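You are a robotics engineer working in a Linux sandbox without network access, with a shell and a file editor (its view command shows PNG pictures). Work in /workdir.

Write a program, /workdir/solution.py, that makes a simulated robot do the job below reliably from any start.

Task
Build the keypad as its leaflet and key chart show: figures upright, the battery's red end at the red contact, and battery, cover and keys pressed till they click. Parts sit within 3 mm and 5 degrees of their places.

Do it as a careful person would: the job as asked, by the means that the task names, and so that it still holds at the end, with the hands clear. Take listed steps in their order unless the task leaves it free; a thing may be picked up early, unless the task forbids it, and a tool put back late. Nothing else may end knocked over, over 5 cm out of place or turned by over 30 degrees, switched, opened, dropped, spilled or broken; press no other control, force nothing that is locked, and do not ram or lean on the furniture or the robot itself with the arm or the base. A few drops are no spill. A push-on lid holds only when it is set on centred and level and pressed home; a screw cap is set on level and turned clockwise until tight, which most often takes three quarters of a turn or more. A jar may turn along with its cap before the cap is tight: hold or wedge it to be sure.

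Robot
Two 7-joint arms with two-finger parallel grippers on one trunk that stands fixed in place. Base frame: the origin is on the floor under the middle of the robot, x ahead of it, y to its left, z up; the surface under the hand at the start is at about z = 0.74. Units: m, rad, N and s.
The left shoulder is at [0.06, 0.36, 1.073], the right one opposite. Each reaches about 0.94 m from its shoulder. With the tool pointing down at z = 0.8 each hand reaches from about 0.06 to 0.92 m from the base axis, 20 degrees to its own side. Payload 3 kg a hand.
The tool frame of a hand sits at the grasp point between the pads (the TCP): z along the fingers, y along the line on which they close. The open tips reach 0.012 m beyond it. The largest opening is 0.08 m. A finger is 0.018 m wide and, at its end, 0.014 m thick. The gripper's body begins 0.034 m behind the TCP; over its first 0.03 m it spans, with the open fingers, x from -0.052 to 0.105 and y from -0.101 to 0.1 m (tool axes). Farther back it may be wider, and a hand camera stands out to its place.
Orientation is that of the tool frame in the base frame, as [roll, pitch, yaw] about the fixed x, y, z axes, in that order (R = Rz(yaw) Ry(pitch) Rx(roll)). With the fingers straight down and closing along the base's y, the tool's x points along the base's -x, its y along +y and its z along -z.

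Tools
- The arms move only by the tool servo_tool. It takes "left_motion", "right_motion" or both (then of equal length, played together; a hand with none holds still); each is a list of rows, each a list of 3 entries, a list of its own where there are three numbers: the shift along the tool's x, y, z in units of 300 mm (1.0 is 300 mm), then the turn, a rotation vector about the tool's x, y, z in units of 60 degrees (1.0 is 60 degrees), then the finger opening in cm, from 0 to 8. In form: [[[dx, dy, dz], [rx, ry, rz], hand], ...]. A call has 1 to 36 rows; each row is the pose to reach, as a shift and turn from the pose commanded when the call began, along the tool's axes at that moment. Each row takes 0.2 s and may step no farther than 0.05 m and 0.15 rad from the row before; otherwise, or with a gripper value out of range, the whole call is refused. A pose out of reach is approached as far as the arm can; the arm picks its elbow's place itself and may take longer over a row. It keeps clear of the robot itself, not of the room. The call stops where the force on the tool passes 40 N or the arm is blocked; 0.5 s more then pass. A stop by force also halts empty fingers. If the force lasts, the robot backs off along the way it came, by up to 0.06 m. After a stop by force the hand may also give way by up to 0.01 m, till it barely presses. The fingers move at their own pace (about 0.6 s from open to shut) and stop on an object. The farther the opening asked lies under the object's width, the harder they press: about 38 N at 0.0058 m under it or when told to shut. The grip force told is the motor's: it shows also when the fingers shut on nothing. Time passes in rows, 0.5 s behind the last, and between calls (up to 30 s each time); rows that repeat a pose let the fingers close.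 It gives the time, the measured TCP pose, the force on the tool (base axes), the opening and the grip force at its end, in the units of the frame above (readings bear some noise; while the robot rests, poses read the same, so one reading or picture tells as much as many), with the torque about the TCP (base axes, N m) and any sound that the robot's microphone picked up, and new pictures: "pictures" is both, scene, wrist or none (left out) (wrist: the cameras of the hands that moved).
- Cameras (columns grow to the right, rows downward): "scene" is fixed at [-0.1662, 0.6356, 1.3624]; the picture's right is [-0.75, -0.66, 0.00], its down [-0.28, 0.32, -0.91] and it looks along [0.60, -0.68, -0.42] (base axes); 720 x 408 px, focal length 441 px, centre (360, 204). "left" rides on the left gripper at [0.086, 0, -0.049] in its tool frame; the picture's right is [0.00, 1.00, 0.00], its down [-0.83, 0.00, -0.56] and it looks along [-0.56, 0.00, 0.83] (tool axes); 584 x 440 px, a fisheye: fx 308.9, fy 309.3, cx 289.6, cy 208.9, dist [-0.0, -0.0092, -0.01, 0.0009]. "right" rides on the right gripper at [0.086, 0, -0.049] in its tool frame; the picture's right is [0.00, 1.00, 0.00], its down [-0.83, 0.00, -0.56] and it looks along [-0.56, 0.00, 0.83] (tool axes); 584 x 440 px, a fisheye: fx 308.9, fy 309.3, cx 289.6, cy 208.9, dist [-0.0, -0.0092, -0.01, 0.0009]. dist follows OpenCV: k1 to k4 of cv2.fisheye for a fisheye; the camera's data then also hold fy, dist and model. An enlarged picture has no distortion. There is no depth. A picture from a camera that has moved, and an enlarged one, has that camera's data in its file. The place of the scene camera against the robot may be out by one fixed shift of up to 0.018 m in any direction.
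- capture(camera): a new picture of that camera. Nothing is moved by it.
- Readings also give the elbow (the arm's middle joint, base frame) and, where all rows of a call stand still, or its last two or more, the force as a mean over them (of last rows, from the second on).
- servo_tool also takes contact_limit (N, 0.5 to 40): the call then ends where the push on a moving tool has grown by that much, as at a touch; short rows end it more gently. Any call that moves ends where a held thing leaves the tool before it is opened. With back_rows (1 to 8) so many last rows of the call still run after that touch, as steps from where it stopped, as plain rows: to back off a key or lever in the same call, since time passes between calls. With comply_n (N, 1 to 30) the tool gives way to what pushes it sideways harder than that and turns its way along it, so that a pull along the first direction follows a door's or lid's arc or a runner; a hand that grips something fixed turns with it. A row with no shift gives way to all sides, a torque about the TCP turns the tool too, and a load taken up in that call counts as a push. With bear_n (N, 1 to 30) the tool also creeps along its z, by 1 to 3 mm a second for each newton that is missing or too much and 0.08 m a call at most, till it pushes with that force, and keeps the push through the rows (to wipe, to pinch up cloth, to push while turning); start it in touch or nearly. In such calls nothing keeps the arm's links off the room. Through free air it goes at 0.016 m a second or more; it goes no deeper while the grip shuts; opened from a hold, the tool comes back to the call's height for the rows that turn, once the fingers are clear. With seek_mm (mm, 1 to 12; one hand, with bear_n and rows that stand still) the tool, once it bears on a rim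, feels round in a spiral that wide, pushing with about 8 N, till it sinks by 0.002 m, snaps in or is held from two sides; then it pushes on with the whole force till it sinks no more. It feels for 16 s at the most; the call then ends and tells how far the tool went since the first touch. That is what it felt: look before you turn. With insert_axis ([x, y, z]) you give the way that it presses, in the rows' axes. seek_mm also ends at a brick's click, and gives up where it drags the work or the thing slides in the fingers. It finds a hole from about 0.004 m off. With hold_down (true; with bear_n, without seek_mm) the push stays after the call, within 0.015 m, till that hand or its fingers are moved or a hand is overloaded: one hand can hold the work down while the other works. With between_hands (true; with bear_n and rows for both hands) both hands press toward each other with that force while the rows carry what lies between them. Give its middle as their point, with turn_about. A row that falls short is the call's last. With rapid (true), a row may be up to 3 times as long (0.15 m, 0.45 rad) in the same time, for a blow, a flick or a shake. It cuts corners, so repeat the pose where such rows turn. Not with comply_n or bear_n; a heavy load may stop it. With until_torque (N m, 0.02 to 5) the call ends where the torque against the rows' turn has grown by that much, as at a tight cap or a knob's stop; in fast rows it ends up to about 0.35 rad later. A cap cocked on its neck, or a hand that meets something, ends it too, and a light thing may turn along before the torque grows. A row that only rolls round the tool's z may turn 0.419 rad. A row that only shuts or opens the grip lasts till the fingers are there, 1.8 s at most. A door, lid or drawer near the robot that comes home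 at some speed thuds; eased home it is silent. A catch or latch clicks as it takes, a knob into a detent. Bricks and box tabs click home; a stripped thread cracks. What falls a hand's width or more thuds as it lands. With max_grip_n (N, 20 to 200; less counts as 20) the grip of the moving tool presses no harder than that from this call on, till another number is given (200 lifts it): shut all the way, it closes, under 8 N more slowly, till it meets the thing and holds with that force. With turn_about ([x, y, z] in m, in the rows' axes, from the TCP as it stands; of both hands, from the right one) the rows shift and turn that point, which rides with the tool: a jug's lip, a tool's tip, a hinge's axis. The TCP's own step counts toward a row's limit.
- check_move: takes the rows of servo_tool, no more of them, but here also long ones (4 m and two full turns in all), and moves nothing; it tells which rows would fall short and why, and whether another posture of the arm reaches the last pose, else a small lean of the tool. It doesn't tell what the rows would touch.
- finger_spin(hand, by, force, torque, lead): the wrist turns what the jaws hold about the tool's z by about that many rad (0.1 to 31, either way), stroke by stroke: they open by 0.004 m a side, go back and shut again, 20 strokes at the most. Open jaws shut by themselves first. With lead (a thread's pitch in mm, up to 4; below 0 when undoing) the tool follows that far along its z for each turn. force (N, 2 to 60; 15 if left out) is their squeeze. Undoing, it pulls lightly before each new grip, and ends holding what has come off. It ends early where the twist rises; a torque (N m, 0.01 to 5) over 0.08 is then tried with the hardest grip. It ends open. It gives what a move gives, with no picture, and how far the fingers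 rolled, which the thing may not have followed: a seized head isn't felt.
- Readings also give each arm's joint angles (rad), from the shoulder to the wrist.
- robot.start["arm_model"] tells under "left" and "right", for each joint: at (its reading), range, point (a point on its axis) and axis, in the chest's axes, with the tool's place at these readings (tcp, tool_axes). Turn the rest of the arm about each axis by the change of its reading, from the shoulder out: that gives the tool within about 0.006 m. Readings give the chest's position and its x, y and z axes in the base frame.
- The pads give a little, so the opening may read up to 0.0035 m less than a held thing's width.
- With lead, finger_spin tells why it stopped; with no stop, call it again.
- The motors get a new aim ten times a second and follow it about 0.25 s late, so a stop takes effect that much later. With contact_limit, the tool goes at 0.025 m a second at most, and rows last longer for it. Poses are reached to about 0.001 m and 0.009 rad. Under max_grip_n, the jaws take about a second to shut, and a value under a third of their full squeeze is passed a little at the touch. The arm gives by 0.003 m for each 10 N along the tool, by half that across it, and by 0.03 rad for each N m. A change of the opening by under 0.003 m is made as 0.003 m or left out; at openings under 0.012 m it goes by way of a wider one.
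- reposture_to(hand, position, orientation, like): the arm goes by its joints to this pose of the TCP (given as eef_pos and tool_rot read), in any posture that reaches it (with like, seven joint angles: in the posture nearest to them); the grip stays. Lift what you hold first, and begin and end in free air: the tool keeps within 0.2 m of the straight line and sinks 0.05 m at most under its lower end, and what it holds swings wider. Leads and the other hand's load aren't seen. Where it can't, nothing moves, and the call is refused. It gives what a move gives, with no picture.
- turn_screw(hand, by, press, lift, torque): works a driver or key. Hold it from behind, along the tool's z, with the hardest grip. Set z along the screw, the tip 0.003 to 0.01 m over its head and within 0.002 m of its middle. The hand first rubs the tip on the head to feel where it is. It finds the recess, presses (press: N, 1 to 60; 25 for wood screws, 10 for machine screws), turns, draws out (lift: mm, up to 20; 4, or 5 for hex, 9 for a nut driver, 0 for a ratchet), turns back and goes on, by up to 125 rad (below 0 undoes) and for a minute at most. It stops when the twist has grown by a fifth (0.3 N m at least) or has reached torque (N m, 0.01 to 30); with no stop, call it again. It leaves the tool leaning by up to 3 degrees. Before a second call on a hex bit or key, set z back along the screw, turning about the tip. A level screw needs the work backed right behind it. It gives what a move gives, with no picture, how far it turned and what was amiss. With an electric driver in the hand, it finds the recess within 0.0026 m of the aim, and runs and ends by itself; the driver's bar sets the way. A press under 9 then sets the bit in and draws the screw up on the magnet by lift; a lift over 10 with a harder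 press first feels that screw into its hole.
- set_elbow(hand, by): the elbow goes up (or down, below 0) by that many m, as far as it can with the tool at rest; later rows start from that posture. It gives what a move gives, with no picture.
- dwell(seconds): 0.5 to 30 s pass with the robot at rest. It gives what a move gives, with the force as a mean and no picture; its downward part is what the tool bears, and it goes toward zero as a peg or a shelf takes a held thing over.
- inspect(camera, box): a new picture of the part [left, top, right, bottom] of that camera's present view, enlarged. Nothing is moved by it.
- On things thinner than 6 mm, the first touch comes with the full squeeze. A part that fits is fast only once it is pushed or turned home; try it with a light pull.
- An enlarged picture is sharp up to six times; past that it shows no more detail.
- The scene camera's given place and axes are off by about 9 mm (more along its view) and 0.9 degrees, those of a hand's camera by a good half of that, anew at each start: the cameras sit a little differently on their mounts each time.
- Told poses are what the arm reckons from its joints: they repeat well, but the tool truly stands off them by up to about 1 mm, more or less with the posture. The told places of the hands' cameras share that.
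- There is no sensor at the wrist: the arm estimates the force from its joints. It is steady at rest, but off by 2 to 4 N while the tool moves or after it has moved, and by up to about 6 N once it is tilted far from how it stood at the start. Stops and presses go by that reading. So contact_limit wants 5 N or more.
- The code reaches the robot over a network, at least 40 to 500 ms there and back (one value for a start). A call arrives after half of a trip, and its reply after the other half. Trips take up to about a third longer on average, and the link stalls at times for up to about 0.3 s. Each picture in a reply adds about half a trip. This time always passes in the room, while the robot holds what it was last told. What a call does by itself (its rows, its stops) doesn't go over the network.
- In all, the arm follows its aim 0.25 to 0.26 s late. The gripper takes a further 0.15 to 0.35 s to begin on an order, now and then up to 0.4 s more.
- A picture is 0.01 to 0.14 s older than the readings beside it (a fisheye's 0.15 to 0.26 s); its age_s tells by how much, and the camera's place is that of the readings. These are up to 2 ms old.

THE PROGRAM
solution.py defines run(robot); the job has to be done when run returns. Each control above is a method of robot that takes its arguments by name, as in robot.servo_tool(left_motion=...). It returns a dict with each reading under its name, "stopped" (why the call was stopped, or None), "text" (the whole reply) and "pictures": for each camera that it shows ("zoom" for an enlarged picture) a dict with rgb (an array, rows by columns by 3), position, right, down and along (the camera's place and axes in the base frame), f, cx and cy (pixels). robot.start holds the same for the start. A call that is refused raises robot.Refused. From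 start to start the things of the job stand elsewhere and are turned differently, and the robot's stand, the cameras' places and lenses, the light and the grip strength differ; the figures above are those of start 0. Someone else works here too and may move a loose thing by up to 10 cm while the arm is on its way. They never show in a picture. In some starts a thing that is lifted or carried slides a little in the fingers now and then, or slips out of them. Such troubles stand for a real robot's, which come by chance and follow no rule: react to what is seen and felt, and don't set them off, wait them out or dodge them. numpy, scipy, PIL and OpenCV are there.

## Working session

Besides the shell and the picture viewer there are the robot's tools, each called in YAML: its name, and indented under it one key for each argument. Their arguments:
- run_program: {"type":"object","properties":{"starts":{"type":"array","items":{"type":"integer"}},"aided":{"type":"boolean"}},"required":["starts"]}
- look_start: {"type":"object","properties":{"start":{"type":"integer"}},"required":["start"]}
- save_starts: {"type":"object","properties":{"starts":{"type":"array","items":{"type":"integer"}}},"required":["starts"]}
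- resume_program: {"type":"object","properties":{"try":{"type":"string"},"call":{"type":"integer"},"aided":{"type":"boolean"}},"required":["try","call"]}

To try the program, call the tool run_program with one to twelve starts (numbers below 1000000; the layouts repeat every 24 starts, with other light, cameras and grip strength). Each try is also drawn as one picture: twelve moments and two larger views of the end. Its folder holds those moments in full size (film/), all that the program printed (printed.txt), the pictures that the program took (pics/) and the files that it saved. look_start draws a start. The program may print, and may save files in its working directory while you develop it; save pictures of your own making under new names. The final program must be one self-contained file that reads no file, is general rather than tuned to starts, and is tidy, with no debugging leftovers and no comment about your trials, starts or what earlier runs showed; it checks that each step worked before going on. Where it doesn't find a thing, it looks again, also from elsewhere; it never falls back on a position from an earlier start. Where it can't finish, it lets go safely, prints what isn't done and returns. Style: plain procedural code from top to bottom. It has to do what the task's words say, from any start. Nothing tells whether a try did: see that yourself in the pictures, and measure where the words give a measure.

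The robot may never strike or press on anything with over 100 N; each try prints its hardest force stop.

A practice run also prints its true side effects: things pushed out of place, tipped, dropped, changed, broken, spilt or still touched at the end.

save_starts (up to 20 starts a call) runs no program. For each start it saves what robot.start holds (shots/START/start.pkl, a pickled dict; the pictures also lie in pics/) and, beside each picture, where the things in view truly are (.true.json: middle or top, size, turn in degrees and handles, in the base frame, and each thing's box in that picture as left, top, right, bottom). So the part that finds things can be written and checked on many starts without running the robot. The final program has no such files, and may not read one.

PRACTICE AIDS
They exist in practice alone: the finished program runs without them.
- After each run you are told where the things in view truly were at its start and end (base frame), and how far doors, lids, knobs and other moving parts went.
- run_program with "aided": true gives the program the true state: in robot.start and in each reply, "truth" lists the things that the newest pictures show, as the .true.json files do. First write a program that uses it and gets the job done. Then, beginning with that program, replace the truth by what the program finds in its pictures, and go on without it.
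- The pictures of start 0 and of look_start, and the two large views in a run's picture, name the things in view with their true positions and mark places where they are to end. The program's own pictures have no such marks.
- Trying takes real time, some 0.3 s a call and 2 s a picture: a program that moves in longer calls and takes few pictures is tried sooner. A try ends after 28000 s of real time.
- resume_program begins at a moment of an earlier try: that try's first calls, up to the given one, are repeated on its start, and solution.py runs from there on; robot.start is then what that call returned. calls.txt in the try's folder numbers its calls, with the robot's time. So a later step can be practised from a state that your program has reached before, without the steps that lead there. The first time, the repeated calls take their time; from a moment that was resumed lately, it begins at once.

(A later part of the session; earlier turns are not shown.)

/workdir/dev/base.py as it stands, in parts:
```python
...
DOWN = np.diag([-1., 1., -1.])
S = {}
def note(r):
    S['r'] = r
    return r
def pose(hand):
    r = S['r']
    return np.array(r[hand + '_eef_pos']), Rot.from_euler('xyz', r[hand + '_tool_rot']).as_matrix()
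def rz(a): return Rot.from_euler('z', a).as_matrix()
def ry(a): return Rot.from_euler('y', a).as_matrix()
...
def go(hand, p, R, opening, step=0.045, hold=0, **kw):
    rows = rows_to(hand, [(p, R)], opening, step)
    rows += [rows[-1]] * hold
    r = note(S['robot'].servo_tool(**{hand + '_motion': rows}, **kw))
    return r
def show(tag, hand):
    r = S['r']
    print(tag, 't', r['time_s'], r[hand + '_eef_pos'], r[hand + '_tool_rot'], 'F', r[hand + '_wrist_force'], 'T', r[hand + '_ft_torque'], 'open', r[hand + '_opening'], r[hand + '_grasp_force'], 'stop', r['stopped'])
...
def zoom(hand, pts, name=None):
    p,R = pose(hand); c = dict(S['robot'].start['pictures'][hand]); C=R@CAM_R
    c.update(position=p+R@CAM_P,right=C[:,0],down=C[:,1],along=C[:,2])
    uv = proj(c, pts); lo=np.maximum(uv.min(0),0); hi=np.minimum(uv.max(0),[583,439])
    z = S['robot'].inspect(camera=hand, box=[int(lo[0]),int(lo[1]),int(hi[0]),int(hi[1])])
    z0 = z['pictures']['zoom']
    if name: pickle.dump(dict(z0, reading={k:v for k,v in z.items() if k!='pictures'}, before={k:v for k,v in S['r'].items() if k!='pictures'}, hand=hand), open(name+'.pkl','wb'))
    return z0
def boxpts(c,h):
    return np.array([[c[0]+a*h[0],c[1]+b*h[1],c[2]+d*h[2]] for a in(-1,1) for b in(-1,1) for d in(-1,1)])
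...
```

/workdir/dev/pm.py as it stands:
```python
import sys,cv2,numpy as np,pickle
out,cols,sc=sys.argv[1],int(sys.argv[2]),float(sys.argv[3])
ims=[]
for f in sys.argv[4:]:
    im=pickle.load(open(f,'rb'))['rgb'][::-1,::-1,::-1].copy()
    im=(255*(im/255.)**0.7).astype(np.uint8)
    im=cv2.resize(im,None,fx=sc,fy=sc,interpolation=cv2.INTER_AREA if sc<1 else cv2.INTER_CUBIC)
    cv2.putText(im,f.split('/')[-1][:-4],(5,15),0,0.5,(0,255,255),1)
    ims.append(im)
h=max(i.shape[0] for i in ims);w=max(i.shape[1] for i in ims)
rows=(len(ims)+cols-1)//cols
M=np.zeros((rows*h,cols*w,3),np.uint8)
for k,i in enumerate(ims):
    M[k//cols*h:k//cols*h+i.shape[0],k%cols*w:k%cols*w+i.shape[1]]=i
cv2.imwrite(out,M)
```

View /workdir/dev/m.png

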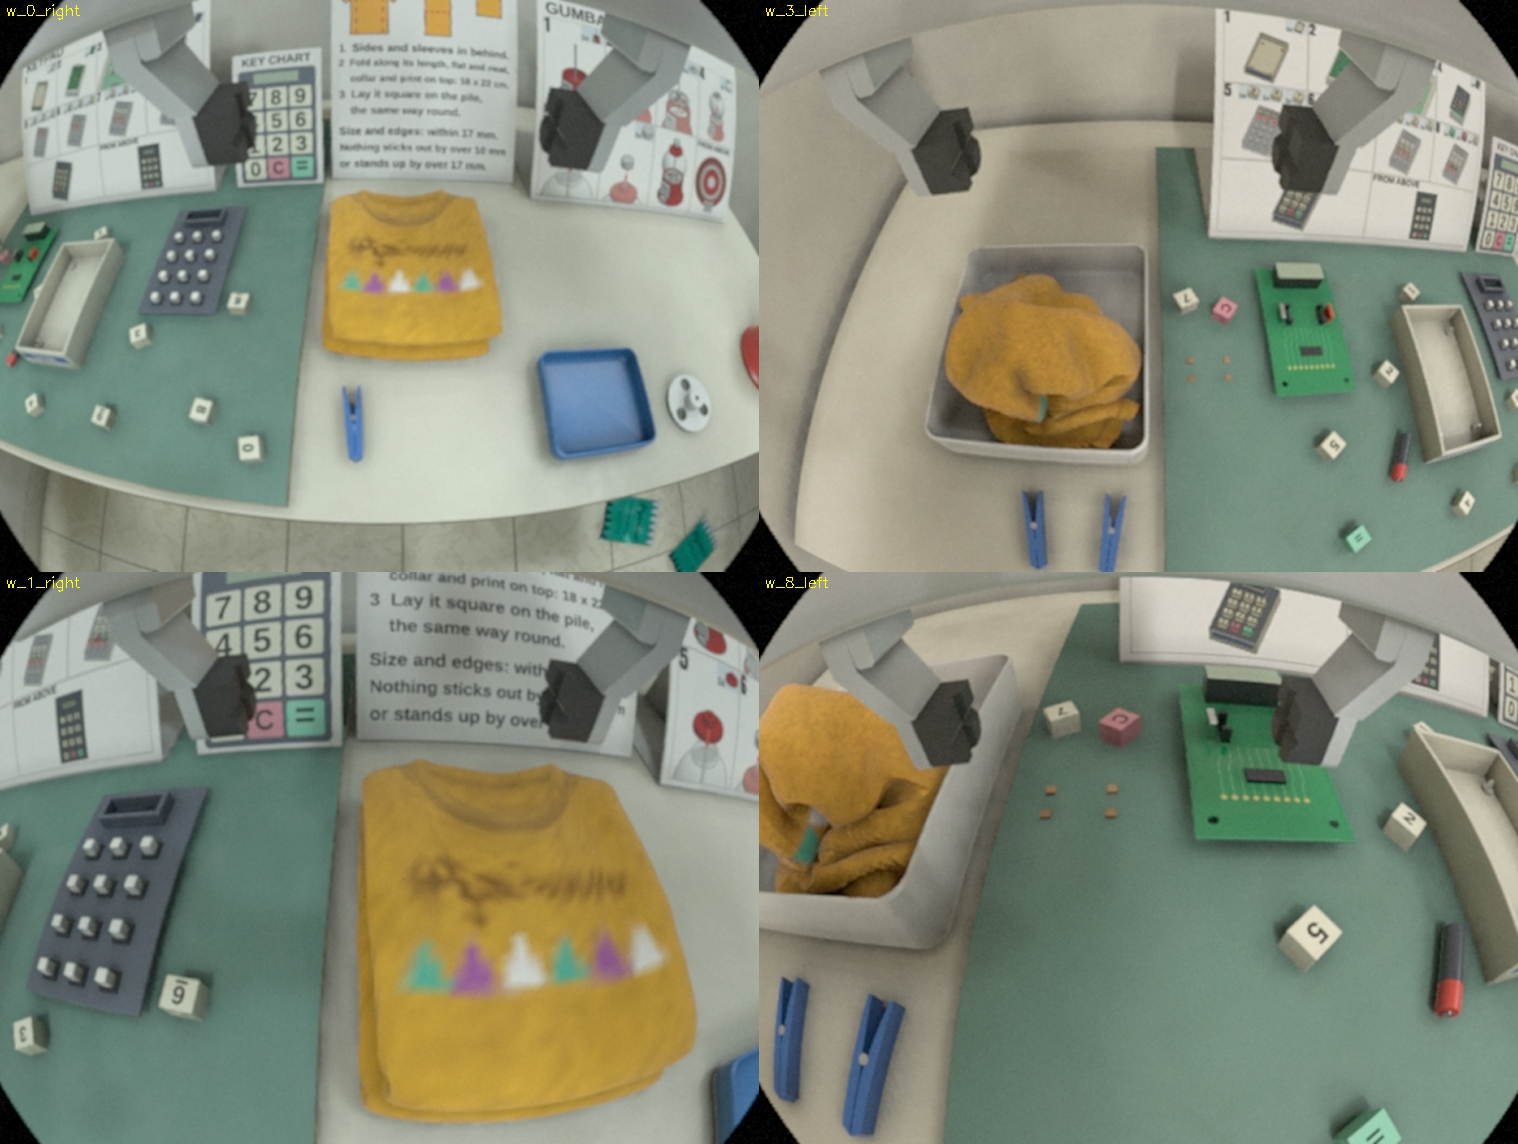

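View /workdir/dev/m2.png

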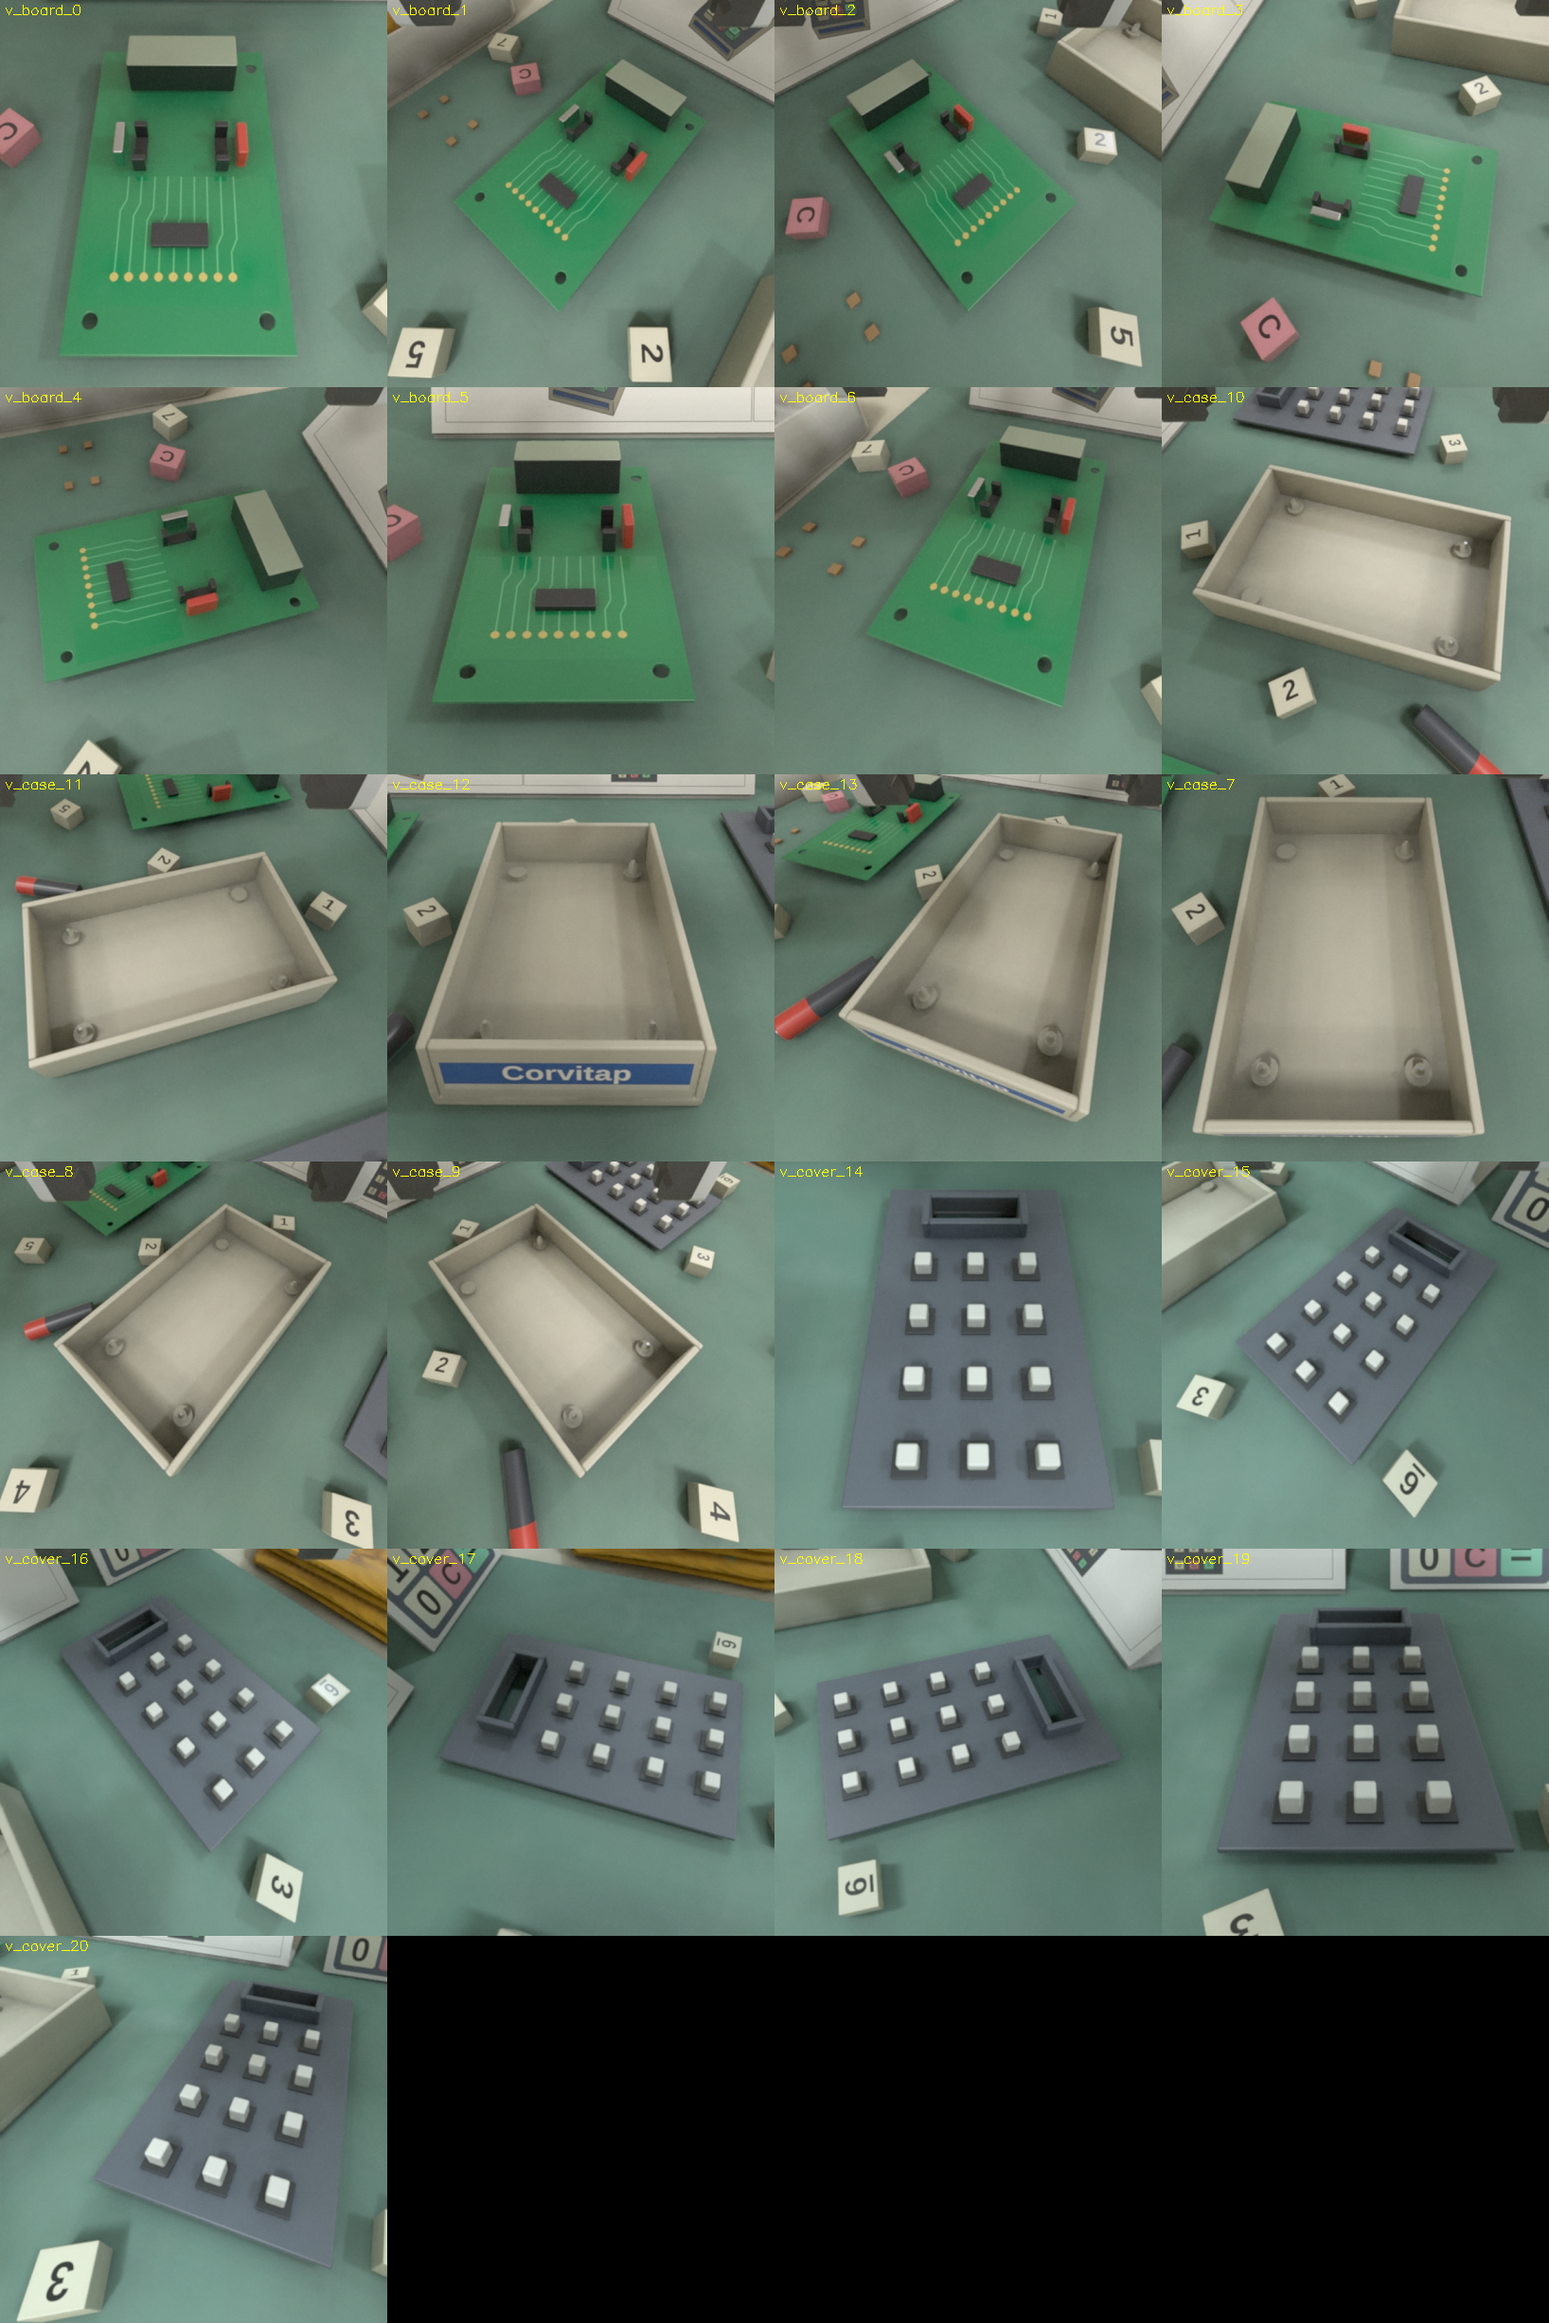

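```bash
cd /workdir; cat > dev/e6.py <<'EOF'
TR={}
def rec(r):
    for t in r.get('truth',[]) or []: TR[t['name']]=t
    return r
def txt(tag,hand):
    r=S['r']; show(tag,hand)
    for l in r['text'].split('\n'):
        if not any(l.startswith(k) for k in('left_','right_','time_s','chest')): print('    |',l[:300])
def tell(*names):
    for n in names: print('   T',n,TR[n]['centre'],TR[n]['yaw'],TR[n]['tilt'],TR[n]['foot_top_z'])
def run(robot):
    S['robot']=robot; note(robot.start); rec(robot.start)
    h='left'; R=ry(-0.3)@DOWN
    p=np.array([0.816+0.0577,0.225,0.7835])
    go(h,p+[-0.02,0,0.06],R,0.07); go(h,p+[0,0,0.03],R,0.07,hold=1); go(h,p,R,0.07,step=0.015,hold=2); txt('at',h)
    go(h,p,R,0.0,hold=3); txt('shut',h)
    rec(go(h,p+[-0.01,0,0.05],R,0.0,step=0.02,hold=2,pictures='wrist')); txt('lift',h); tell('circuit board')
    q=p+[-0.075,-0.17,0.0015]
    go(h,q+[0,0,0.05],R,0.0,step=0.03,hold=2)
    rec(go(h,q+[0,0,0.02],R,0.0,step=0.02,hold=3,pictures='wrist')); txt('over',h); tell('circuit board')
    zoom(h,boxpts([0.74,0.055,0.77],[0.09,0.055,0.02]),'z_board_over')
    rec(go(h,q+[0,0,-0.004],R,0.0,step=0.003,contact_limit=6,pictures='wrist')); txt('down',h); tell('circuit board')
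    p1,R1=pose(h)
    go(h,p1,R1,0.062,hold=3); txt('open',h)
    rec(go(h,p1+[-0.05,0,0.1],R1,0.062,hold=3,pictures='wrist')); txt('up',h); tell('circuit board')
    zoom(h,boxpts([0.74,0.055,0.77],[0.09,0.055,0.02]),'z_board_in')
    # battery
    p=np.array([0.665,0.139,0.7625]); R=rz(np.radians(-26))@DOWN
    go(h,p+[0,0,0.08],R,0.035); go(h,p+[0,0,0.03],R,0.035,hold=1); go(h,p,R,0.035,step=0.015,hold=2); txt('at',h)
    go(h,p,R,0.0,hold=3); txt('shut',h)
    rec(go(h,p+[0,0,0.08],R,0.0,step=0.03,hold=2,pictures='wrist')); txt('lift',h); tell('battery cell')
    R=rz(np.radians(90))@DOWN; q=np.array([0.741+0.0113,0.055,0.749+0.021+0.0065])
    go(h,q+[0,0,0.06],R,0.0,hold=2)
    rec(go(h,q+[0,0,0.02],R,0.0,step=0.02,hold=3,pictures='wrist')); txt('over',h); tell('battery cell')
    zoom(h,boxpts(q,[0.03,0.04,0.025]),'z_batt_over')
    rec(go(h,q+[0,0,-0.003],R,0.0,step=0.003,contact_limit=6,pictures='wrist')); txt('down',h); tell('battery cell')
    rec(go(h,q+[0,0,-0.008],R,0.0,step=0.002,contact_limit=20,pictures='wrist')); txt('press',h); tell('battery cell')
    p1,R1=pose(h)
    go(h,p1,R1,0.022,hold=3); txt('open',h)
    rec(go(h,p1+[0,0,0.05],R1,0.022,hold=3,pictures='wrist')); txt('up',h); tell('battery cell','circuit board')
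    zoom(h,boxpts(q,[0.03,0.04,0.025]),'z_batt_in')
    print(TR.keys())
EOF
cat dev/base.py dev/e6.py > solution.py
```

```text
(no output)
```

run_program:
  starts: [0]
  aided: true

```text
start 0: the program ran to its end; ended at 41 s after 25 calls; force stops 1, the hardest at 40 N; side effects: none; picture: runs/009_start0/film.png
truly, at the start (base frame, m): circuit board middle [0.816, 0.225, 0.77], turned -90.0 degrees; battery cell middle [0.665, 0.139, 0.756], turned 154.0 degrees; keypad cover middle [0.815, -0.115, 0.76], turned -90.0 degrees; seven key cap middle [0.849, 0.35, 0.756], turned 116.0 degrees; eight key cap middle [0.62, -0.178, 0.756], turned 171.0 degrees; nine key cap middle [0.6, -0.06, 0.756], turned 82.0 degrees; four key cap middle [0.597, 0.061, 0.756], turned 129.0 degrees; five key cap middle [0.688, 0.22, 0.756], turned 128.0 degrees; six key cap middle [0.743, -0.193, 0.756], turned 86.0 degrees; one key cap middle [0.861, 0.062, 0.756], turned -58.0 degrees; two key cap middle [0.757, 0.137, 0.756], turned -140.0 degrees; three key cap middle [0.699, -0.079, 0.756], turned 115.0 degrees; zero key cap middle [0.588, -0.231, 0.756], turned 11.0 degrees; clear key cap middle [0.837, 0.31, 0.756], turned 145.0 degrees; total key cap middle [0.596, 0.205, 0.756], turned -62.0 degrees; peg middle [0.62, -0.32, 0.746], turned 5.0 degrees
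truly, at the end (base frame, m): circuit board middle [0.742, 0.054, 0.771], turned -90.0 degrees; battery cell middle [0.753, 0.054, 0.772], turned -90.0 degrees; keypad cover middle [0.815, -0.115, 0.76], turned -90.0 degrees; seven key cap middle [0.849, 0.35, 0.756], turned 116.0 degrees; eight key cap middle [0.62, -0.178, 0.756], turned 171.0 degrees; nine key cap middle [0.6, -0.06, 0.756], turned 82.0 degrees; four key cap middle [0.597, 0.061, 0.756], turned 129.0 degrees; five key cap middle [0.688, 0.22, 0.756], turned 128.0 degrees; six key cap middle [0.743, -0.193, 0.756], turned 86.0 degrees; one key cap middle [0.861, 0.062, 0.756], turned -58.0 degrees; two key cap middle [0.757, 0.137, 0.756], turned -140.0 degrees; three key cap middle [0.699, -0.079, 0.756], turned 115.0 degrees; zero key cap middle [0.588, -0.231, 0.756], turned 11.0 degrees; clear key cap middle [0.837, 0.31, 0.756], turned 145.0 degrees; total key cap middle [0.596, 0.205, 0.756], turned -62.0 degrees; keypad case middle [0.74, 0.055, 0.767], turned -90.0 degrees
, 0.14, 0.824] 154.0 11 [0.816, 0.832]
over t 32.2 [0.7531, 0.0551, 0.7963] [3.141, 0.002, -1.569] F [1.6, -0.9, 1.2] T [0.03, 0.16, 0.21] open 0.012 37.9 stop None
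    | left joints allow a turn about the tool's z of: [5.934, -0.349]
    | stops so far: 1, the hardest at 40 N
   T battery cell [0.753, 0.054, 0.784] -90.0 11 [0.775, 0.792]
down t 34.1 [0.7531, 0.0559, 0.7914] [-3.138, 0.0, -1.571] F [0.8, -1.5, -0.8] T [0.15, 0.03, 0.18] open 0.0118 37.8 stop stopped in row 5 (left hand): the force on the tool changed by as much as was asked; the commanded pose now lies on the row's line, as far along as the tool got
    | left joints allow a turn about the tool's z of: [5.934, -0.349]
    | stops so far: 1, the hardest at 40 N
    | stopped in row 5 (left hand): the force on the tool changed by as much as was asked; the commanded pose now lies on the row's line, as far along as the tool got
   T battery cell [0.753, 0.054, 0.778] -90.0 12 [0.767, 0.788]
press t 36.7 [0.7528, 0.0557, 0.7857] [-3.138, 0.002, -1.571] F [-4.5, 0.7, 2.3] T [0.15, -0.32, 0.2] open 0.0118 37.4 stop stopped in row 9 (left hand): the force on the tool changed by as much as was asked; the commanded pose now lies on the row's line, as far along as the tool got
    | left joints allow a turn about the tool's z of: [5.934, -0.349]
    | stops so far: 1, the hardest at 40 N
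    | stopped in row 9 (left hand): the force on the tool changed by as much as was asked; the commanded pose now lies on the row's line, as far along as the tool got
   T battery cell [0.753, 0.054, 0.772] -90.0 12 [0.762, 0.782]
open t 38.7 [0.7526, 0.0545, 0.7857] [-3.139, 0.002, -1.571] F [0.4, -1.4, 1.3] T [0.14, 0.04, 0.16] open 0.0216 0.1 stop None
    | left joints allow a turn about the tool's z of: [5.934, -0.349]
    | stops so far: 1, the hardest at 40 N
up t 40.3 [0.7528, 0.0562, 0.8355] [-3.139, 0.002, -1.571] F [0.6, 1.3, -1.9] T [-0.21, 0.15, 0.17] open 0.0216 0.1 stop None
    | left joints allow a turn about the tool's z of: [5.934, -0.349]
    | stops so far: 1, the hardest at 40 N
   T battery cell [0.753, 0.054, 0.772] -90.0 12 [0.762, 0.782]
   T circuit board [0.742, 0.054, 0.771] -90.0 0 [0.76, 0.783]
dict_keys(['circuit board', 'battery cell', 'keypad cover', 'seven key cap', 'eight key cap', 'nine key cap', 'four key cap', 'five key cap', 'six key cap', 'one key cap', 'two key cap', 'three key cap', 'zero key cap', 'clear key cap', 'total key cap', 'peg', 'green kit board', 'keypad case'])
```

```bash
cd /workdir; head -c 5000 runs/009_start0/printed.txt | grep -v "joints allow"; cd dev; python3 pm.py m.png 2 1.2 ../runs/009_start0/z_*.pkl
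```

```text
at t 4.7 [0.8735, 0.2252, 0.7839] [3.138, 0.3, 3.141] F [0.5, 1.5, 0.9] T [-0.15, 0.08, 0.03] open 0.07 0.0 stop None
shut t 6.6 [0.8734, 0.2252, 0.784] [-3.138, 0.297, -3.14] F [-2.1, 0.9, -0.7] T [-0.15, -0.2, 0.07] open 0.0535 38.0 stop None
lift t 8.3 [0.8634, 0.2248, 0.8331] [3.14, 0.305, 3.14] F [1.5, 0.2, -1.0] T [-0.07, 0.08, -0.02] open 0.0535 38.1 stop None
   T circuit board [0.806, 0.225, 0.819] -90.0 0 [0.807, 0.831]
over t 12.4 [0.7985, 0.0553, 0.8051] [-3.138, 0.3, -3.139] F [-0.5, 1.8, -1.4] T [-0.18, -0.21, 0.09] open 0.0535 38.0 stop None
   T circuit board [0.741, 0.055, 0.792] -90.0 0 [0.78, 0.803]
down t 15.5 [0.7991, 0.0548, 0.7848] [3.138, 0.3, 3.135] F [-0.9, 2.1, -0.8] T [-0.18, -0.24, 0.03] open 0.0535 38.2 stop stopped in row 9 (left hand): the force on the tool changed by as much as was asked; the commanded pose now lies on the row's line, as far along as the tool got
    | stopped in row 9 (left hand): the force on the tool changed by as much as was asked; the commanded pose now lies on the row's line, as far along as the tool got
   T circuit board [0.741, 0.055, 0.771] -90.0 0 [0.76, 0.783]
open t 17.4 [0.7991, 0.0548, 0.7847] [3.138, 0.3, 3.135] F [-1.0, 1.9, -0.9] T [-0.16, -0.23, 0.03] open 0.0624 0.1 stop None
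up t 19.3 [0.7491, 0.0547, 0.8843] [3.138, 0.3, 3.135] F [1.8, -0.3, -0.6] T [0.03, 0.09, 0.21] open 0.0624 0.1 stop None
   T circuit board [0.741, 0.055, 0.771] -90.0 0 [0.76, 0.783]
at t 23.4 [0.6648, 0.1401, 0.7787] [-3.14, 0.0, 2.688] F [-0.9, -0.5, 3.7] T [0.0, -0.1, 0.08] open 0.0353 0.1 stop stopped in row 3 (left hand): the force on the tool passed its limit at 40 N (the readings are from after the stop); the commanded pose is now the measured one
    | stops so far: 1, the hardest at 40 N
    | stopped in row 3 (left hand): the force on the tool passed its limit at 40 N (the readings are from after the stop); the commanded pose is now the measured one
shut t 24.8 [0.6669, 0.138, 0.7683] [-3.14, 0.003, 2.688] F [-1.9, 1.4, 8.9] T [-0.15, 0.14, 0.14] open 0.0123 38.6 stop None
    | stops so far: 1, the hardest at 40 N
lift t 26.4 [0.6632, 0.1393, 0.837] [3.14, -0.005, 2.688] F [0.2, -0.7, -1.8] T [-0.05, 0.06, 0.02] open 0.012 38.0 stop None
    | stops so far: 1, the hardest at 40 N
   T battery cell [0.662, 0.14, 0.824] 154.0 11 [0.816, 0.832]
over t 32.2 [0.7531, 0.0551, 0.7963] [3.141, 0.002, -1.569] F [1.6, -0.9, 1.2] T [0.03, 0.16, 0.21] open 0.012 37.9 stop None
    | stops so far: 1, the hardest at 40 N
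   T battery cell [0.753, 0.054, 0.784] -90.0 11 [0.775, 0.792]
down t 34.1 [0.7531, 0.0559, 0.7914] [-3.138, 0.0, -1.571] F [0.8, -1.5, -0.8] T [0.15, 0.03, 0.18] open 0.0118 37.8 stop stopped in row 5 (left hand): the force on the tool changed by as much as was asked; the commanded pose now lies on the row's line, as far along as the tool got
    | stops so far: 1, the hardest at 40 N
    | stopped in row 5 (left hand): the force on the tool changed by as much as was asked; the commanded pose now lies on the row's line, as far along as the tool got
   T battery cell [0.753, 0.054, 0.778] -90.0 12 [0.767, 0.788]
press t 36.7 [0.7528, 0.0557, 0.7857] [-3.138, 0.002, -1.571] F [-4.5, 0.7, 2.3] T [0.15, -0.32, 0.2] open 0.0118 37.4 stop stopped in row 9 (left hand): the force on the tool changed by as much as was asked; the commanded pose now lies on the row's line, as far along as the tool got
    | stops so far: 1, the hardest at 40 N
    | stopped in row 9 (left hand): the force on the tool changed by as much as was asked; the commanded pose now lies on the row's line, as far along as the tool got
   T battery cell [0.753, 0.054, 0.772] -90.0 12 [0.762, 0.782]
open t 38.7 [0.7526, 0.0545, 0.7857] [-3.139, 0.002, -1.571] F [0.4, -1.4, 1.3] T [0.14, 0.04, 0.16] open 0.0216 0.1 stop None
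    | stops so far: 1, the hardest at 40 N
up t 40.3 [0.7528, 0.0562, 0.8355] [-3.139, 0.002, -1.571] F [0.6, 1.3, -1.9] T [-0.21, 0.15, 0.17] open 0.0216 0.1 stop None
```

View /workdir/dev/m.png

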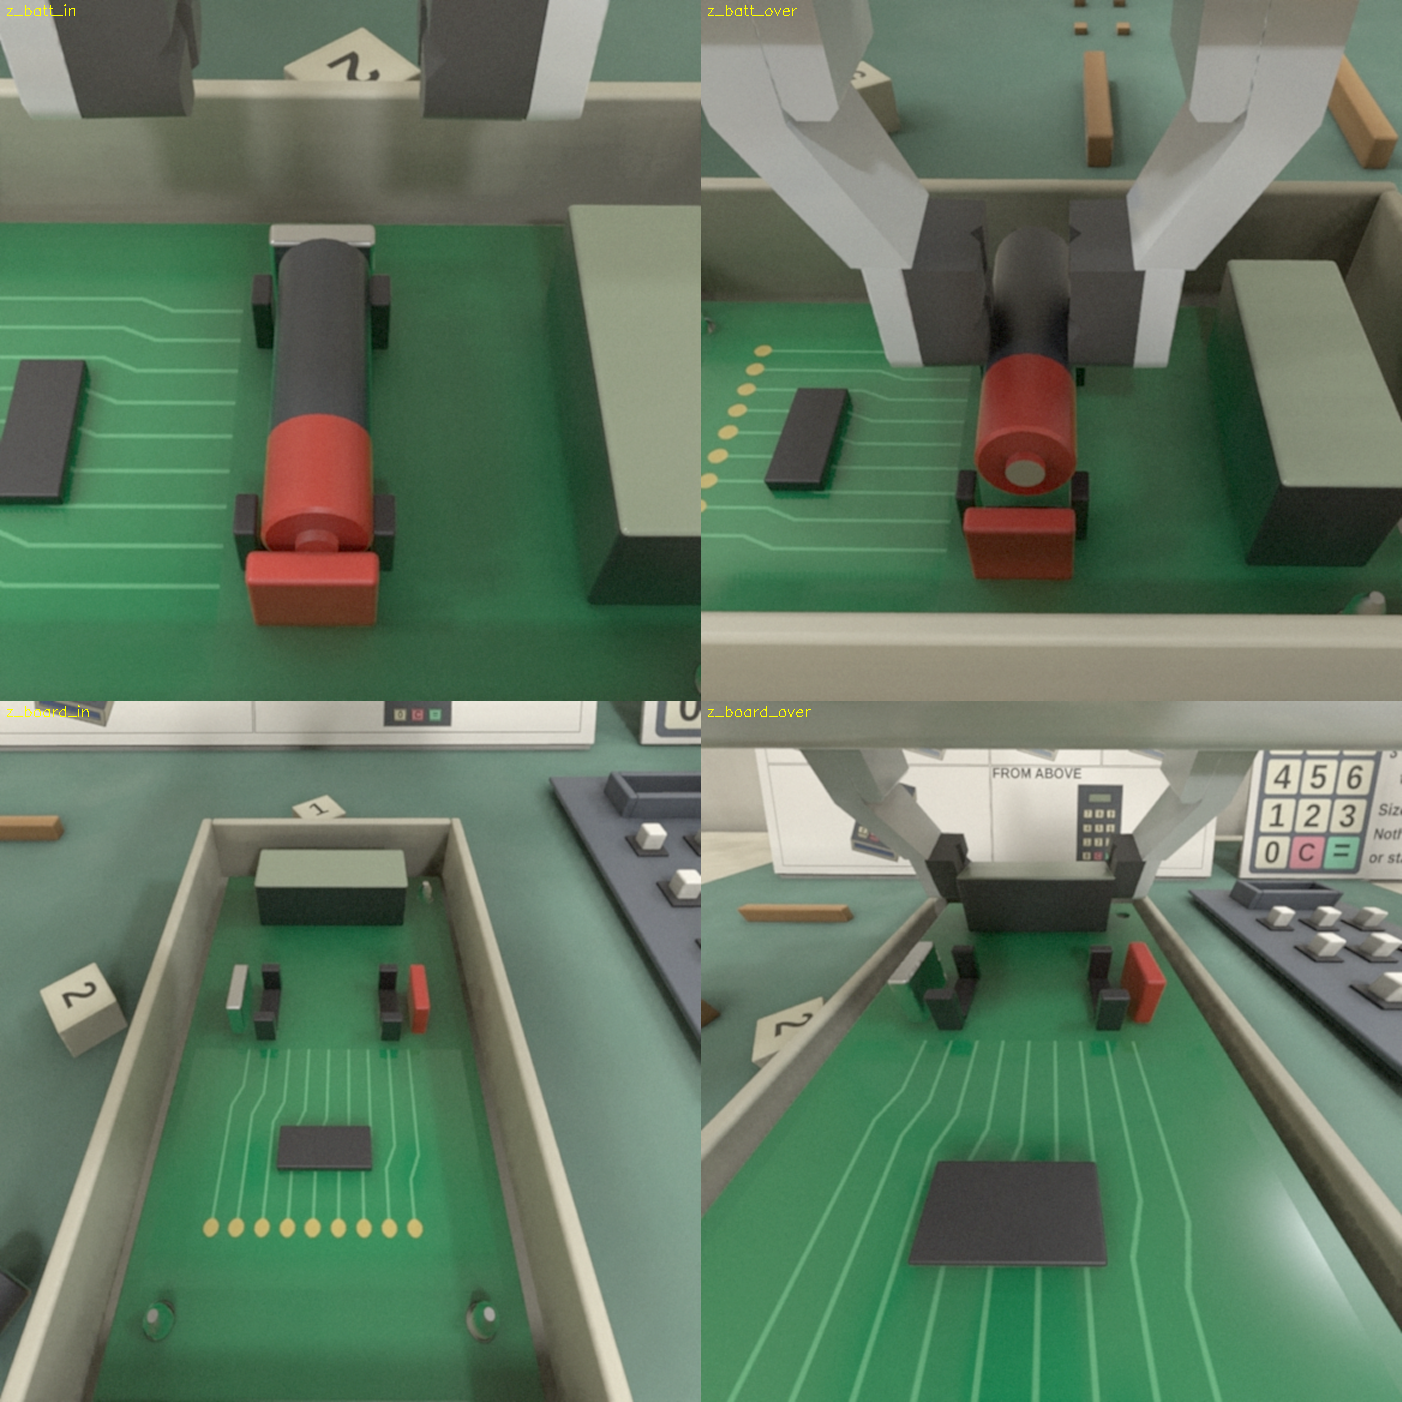

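```bash
cd /workdir; cat runs/009_start0/calls.txt | cut -c1-100; python3 - <<'EOF'
s=open('dev/e6.py').read()
head=s[:s.index('def run')].replace("('left_','right_','time_s','chest')","('left','right','time_s','chest','stops so','stopped in')")
open('dev/aid.py','w').write(head)
EOF
cat > dev/e7.py <<'EOF'
def run(robot):
    S['robot']=robot; note(robot.start); rec(robot.start)
    h='left'
    a=np.radians(154); p=np.array([0.665,0.139,0.7635])+0.005*np.array([np.cos(a),np.sin(a),0]); R=rz(np.radians(-26))@DOWN
    go(h,p+[0,0,0.08],R,0.021); go(h,p+[0,0,0.03],R,0.021,hold=1); go(h,p,R,0.021,step=0.01,hold=2,contact_limit=6); txt('at',h)
    go(h,p,R,0.0,hold=3); txt('shut',h)
    rec(go(h,p+[0,0,0.08],R,0.0,step=0.03,hold=2,pictures='wrist')); txt('lift',h); tell('battery cell')
    R=rz(np.radians(90))@DOWN; q=np.array([0.741+0.0113,0.055-0.005,0.749+0.021+0.0075])
    go(h,q+[0,0,0.06],R,0.0,hold=2)
    rec(go(h,q+[0,0,0.02],R,0.0,step=0.02,hold=3,pictures='wrist')); txt('over',h); tell('battery cell')
    zoom(h,boxpts(q,[0.03,0.04,0.025]),'z_batt_over')
    rec(go(h,q+[0,0,-0.003],R,0.0,step=0.003,contact_limit=5,pictures='wrist')); txt('down',h); tell('battery cell')
    for i in range(12):
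        p1,_=pose(h)
        if i==0: z=p1[2]
        z-=0.0015
        rec(go(h,[q[0],q[1],z],R,0.0,hold=2,pictures='wrist')); txt('press %.4f'%z,h); tell('battery cell')
        if S['r'][h+'_wrist_force'][2]>25: break
    p1,R1=pose(h)
    go(h,p1,R1,0.022,hold=3); txt('open',h)
    rec(go(h,p1+[0,0,0.05],R1,0.022,hold=3,pictures='wrist')); txt('up',h); tell('battery cell','circuit board')
    zoom(h,boxpts(q,[0.03,0.04,0.025]),'z_batt_in')
    print(S['r'].keys())
EOF
cat dev/base.py dev/aid.py dev/e7.py > solution.py
```

```text
1 2.0 s servo_tool
2 3.2 s servo_tool
3 4.7 s servo_tool
4 6.6 s servo_tool
5 8.3 s servo_tool
6 10.8 s servo_tool
7 12.4 s servo_tool
8 12.7 s inspect
9 15.5 s servo_tool
10 17.4 s servo_tool
11 19.3 s servo_tool
12 19.5 s inspect
13 21.0 s servo_tool
14 22.2 s servo_tool
15 23.4 s servo_tool
16 24.8 s servo_tool
17 26.4 s servo_tool
18 30.6 s servo_tool
19 32.2 s servo_tool
20 32.4 s inspect
21 34.1 s servo_tool
22 36.7 s servo_tool
23 38.7 s servo_tool
24 40.3 s servo_tool
25 40.6 s inspect
```

resume_program:
  try: "009_start0"
  call: 11
  aided: true

```text
start 0: the program ran to its end; ended at 52 s after 20 calls; force stops 0; side effects: none; picture: runs/010_start0/film.png
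truly, at the start (base frame, m): circuit board middle [0.816, 0.225, 0.77], turned -90.0 degrees; battery cell middle [0.665, 0.139, 0.756], turned 154.0 degrees; keypad cover middle [0.815, -0.115, 0.76], turned -90.0 degrees; seven key cap middle [0.849, 0.35, 0.756], turned 116.0 degrees; eight key cap middle [0.62, -0.178, 0.756], turned 171.0 degrees; nine key cap middle [0.6, -0.06, 0.756], turned 82.0 degrees; four key cap middle [0.597, 0.061, 0.756], turned 129.0 degrees; five key cap middle [0.688, 0.22, 0.756], turned 128.0 degrees; six key cap middle [0.743, -0.193, 0.756], turned 86.0 degrees; one key cap middle [0.861, 0.062, 0.756], turned -58.0 degrees; two key cap middle [0.757, 0.137, 0.756], turned -140.0 degrees; three key cap middle [0.699, -0.079, 0.756], turned 115.0 degrees; zero key cap middle [0.588, -0.231, 0.756], turned 11.0 degrees; clear key cap middle [0.837, 0.31, 0.756], turned 145.0 degrees; total key cap middle [0.596, 0.205, 0.756], turned -62.0 degrees; peg middle [0.62, -0.32, 0.746], turned 5.0 degrees
truly, at the end (base frame, m): circuit board middle [0.742, 0.055, 0.771], turned -90.0 degrees; battery cell middle [0.753, 0.055, 0.77], turned -90.0 degrees; keypad cover middle [0.815, -0.115, 0.76], turned -90.0 degrees; seven key cap middle [0.849, 0.35, 0.756], turned 116.0 degrees; eight key cap middle [0.62, -0.178, 0.756], turned 171.0 degrees; nine key cap middle [0.6, -0.06, 0.756], turned 82.0 degrees; four key cap middle [0.597, 0.061, 0.756], turned 129.0 degrees; five key cap middle [0.688, 0.22, 0.756], turned 128.0 degrees; six key cap middle [0.743, -0.193, 0.756], turned 86.0 degrees; one key cap middle [0.861, 0.062, 0.756], turned -58.0 degrees; two key cap middle [0.757, 0.137, 0.756], turned -140.0 degrees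; three key cap middle [0.699, -0.079, 0.756], turned 115.0 degrees; zero key cap middle [0.588, -0.231, 0.756], turned 11.0 degrees; clear key cap middle [0.837, 0.31, 0.756], turned 145.0 degrees; total key cap middle [0.596, 0.205, 0.756], turned -62.0 degrees; keypad case middle [0.74, 0.055, 0.767], turned -90.0 degrees
.753, 0.055, 0.776] -90.0 1 [0.769, 0.783]
press 0.7832 t 37.1 [0.7518, 0.0496, 0.7845] [-3.136, 0.004, -1.571] F [-1.6, -2.5, 3.3] T [0.23, -0.17, 0.14] open 0.0126 37.9 stop None
   T battery cell [0.752, 0.054, 0.776] -90.0 1 [0.769, 0.783]
press 0.7817 t 38.4 [0.7528, 0.0501, 0.7832] [3.14, -0.002, -1.571] F [-1.9, -2.7, 5.4] T [0.28, 0.0, 0.14] open 0.0126 37.8 stop None
   T battery cell [0.753, 0.055, 0.775] -90.0 1 [0.768, 0.782]
press 0.7802 t 39.7 [0.7525, 0.0501, 0.7808] [-3.142, -0.002, -1.571] F [-0.8, -0.9, 6.1] T [0.17, 0.06, 0.16] open 0.0126 37.8 stop None
    | heard: snap
   T battery cell [0.753, 0.055, 0.772] -90.0 1 [0.765, 0.779]
press 0.7787 t 41.0 [0.7524, 0.0499, 0.7791] [-3.142, -0.002, -1.571] F [-1.0, -1.0, 7.9] T [0.24, 0.09, 0.11] open 0.0126 38.0 stop None
   T battery cell [0.753, 0.055, 0.77] -90.0 1 [0.763, 0.777]
press 0.7772 t 42.3 [0.7525, 0.0499, 0.779] [3.14, 0.002, -1.569] F [-2.1, 0.3, 10.9] T [0.08, 0.18, 0.1] open 0.0126 37.8 stop None
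   T battery cell [0.753, 0.055, 0.77] -90.0 1 [0.763, 0.777]
press 0.7757 t 43.7 [0.7525, 0.0499, 0.779] [-3.138, 0.0, -1.569] F [-2.1, -0.2, 15.4] T [0.21, 0.17, 0.1] open 0.0126 38.1 stop None
   T battery cell [0.753, 0.055, 0.77] -90.0 1 [0.763, 0.777]
press 0.7742 t 45.0 [0.7526, 0.0497, 0.7786] [-3.138, 0.0, -1.569] F [-6.4, 1.6, 23.4] T [0.21, 0.23, 0.1] open 0.0126 37.8 stop None
   T battery cell [0.753, 0.055, 0.77] -90.0 0 [0.763, 0.777]
press 0.7727 t 46.3 [0.7528, 0.0495, 0.7775] [-3.138, -0.002, -1.576] F [-7.7, 2.5, 28.2] T [0.11, 0.22, 0.16] open 0.0126 37.9 stop None
   T battery cell [0.753, 0.055, 0.77] -90.0 0 [0.763, 0.777]
open t 49.5 [0.7527, 0.0499, 0.7778] [-3.138, -0.002, -1.576] F [0.4, -1.4, -0.5] T [0.05, 0.11, 0.11] open 0.0227 0.1 stop None
up t 51.2 [0.7512, 0.0496, 0.8097] [3.14, 0.005, -1.576] F [1.7, 0.3, 0.0] T [-0.06, 0.27, 0.17] open 0.0227 0.1 stop None
   T battery cell [0.753, 0.055, 0.77] -90.0 0 [0.764, 0.777]
   T circuit board [0.742, 0.055, 0.771] -90.0 0 [0.76, 0.783]
dict_keys(['stopped', 'text', 'time_s', 'left_eef_pos', 'left_tool_rot', 'left_wrist_force', 'left_mean force', 'left_ft_torque', 'left_opening', 'left_grasp_force', 'left_joint angles', 'left_elbow', 'right_eef_pos', 'right_tool_rot', 'right_wrist_force', 'right_mean force', 'right_ft_torque', 'right_opening', 'right_grasp_force', 'right_joint angles', 'right_elbow', "left joints allow a turn about the tool's z of", 'chest position', 'chest axes', 'truth', 'pictures'])
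```

```bash
cd /workdir; cat runs/010_start0/printed.txt | cut -c1-220 | head -24; cd dev;  python3 pm.py m.png 2 1.0 ../runs/010_start0/z_*.pkl
```

```text
at t 24.5 [0.6611, 0.142, 0.7648] [-3.138, -0.005, 2.693] F [0.6, -0.3, -0.2] T [0.11, 0.02, 0.14] open 0.0207 0.2 stop stopped in row 6 (left hand): the force on the tool changed by as much as was asked; the commanded p
shut t 26.0 [0.6608, 0.1405, 0.7646] [-3.138, -0.003, 2.693] F [0.5, -0.1, 0.8] T [0.01, 0.0, 0.09] open 0.0126 37.7 stop None
lift t 27.6 [0.6599, 0.1415, 0.843] [3.136, 0.004, 2.682] F [1.9, -1.6, -0.9] T [0.0, 0.22, 0.03] open 0.0126 38.0 stop None
   T battery cell [0.665, 0.139, 0.834] 153.0 2 [0.827, 0.842]
over t 33.6 [0.7529, 0.0502, 0.7973] [3.14, -0.002, -1.571] F [0.5, -1.8, -2.5] T [0.14, 0.11, 0.09] open 0.0126 38.4 stop None
   T battery cell [0.753, 0.055, 0.789] -90.0 1 [0.782, 0.796]
down t 35.7 [0.7526, 0.0508, 0.7847] [3.14, -0.002, -1.571] F [-0.6, 0.2, -0.7] T [-0.04, -0.08, 0.15] open 0.0126 37.9 stop stopped in row 6 (left hand): the force on the tool changed by as much as was asked; the comman
   T battery cell [0.753, 0.055, 0.776] -90.0 1 [0.769, 0.783]
press 0.7832 t 37.1 [0.7518, 0.0496, 0.7845] [-3.136, 0.004, -1.571] F [-1.6, -2.5, 3.3] T [0.23, -0.17, 0.14] open 0.0126 37.9 stop None
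   T battery cell [0.752, 0.054, 0.776] -90.0 1 [0.769, 0.783]
press 0.7817 t 38.4 [0.7528, 0.0501, 0.7832] [3.14, -0.002, -1.571] F [-1.9, -2.7, 5.4] T [0.28, 0.0, 0.14] open 0.0126 37.8 stop None
   T battery cell [0.753, 0.055, 0.775] -90.0 1 [0.768, 0.782]
press 0.7802 t 39.7 [0.7525, 0.0501, 0.7808] [-3.142, -0.002, -1.571] F [-0.8, -0.9, 6.1] T [0.17, 0.06, 0.16] open 0.0126 37.8 stop None
    | heard: snap
   T battery cell [0.753, 0.055, 0.772] -90.0 1 [0.765, 0.779]
press 0.7787 t 41.0 [0.7524, 0.0499, 0.7791] [-3.142, -0.002, -1.571] F [-1.0, -1.0, 7.9] T [0.24, 0.09, 0.11] open 0.0126 38.0 stop None
   T battery cell [0.753, 0.055, 0.77] -90.0 1 [0.763, 0.777]
press 0.7772 t 42.3 [0.7525, 0.0499, 0.779] [3.14, 0.002, -1.569] F [-2.1, 0.3, 10.9] T [0.08, 0.18, 0.1] open 0.0126 37.8 stop None
   T battery cell [0.753, 0.055, 0.77] -90.0 1 [0.763, 0.777]
press 0.7757 t 43.7 [0.7525, 0.0499, 0.779] [-3.138, 0.0, -1.569] F [-2.1, -0.2, 15.4] T [0.21, 0.17, 0.1] open 0.0126 38.1 stop None
   T battery cell [0.753, 0.055, 0.77] -90.0 1 [0.763, 0.777]
press 0.7742 t 45.0 [0.7526, 0.0497, 0.7786] [-3.138, 0.0, -1.569] F [-6.4, 1.6, 23.4] T [0.21, 0.23, 0.1] open 0.0126 37.8 stop None
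   T battery cell [0.753, 0.055, 0.77] -90.0 0 [0.763, 0.777]
press 0.7727 t 46.3 [0.7528, 0.0495, 0.7775] [-3.138, -0.002, -1.576] F [-7.7, 2.5, 28.2] T [0.11, 0.22, 0.16] open 0.0126 37.9 stop None
```

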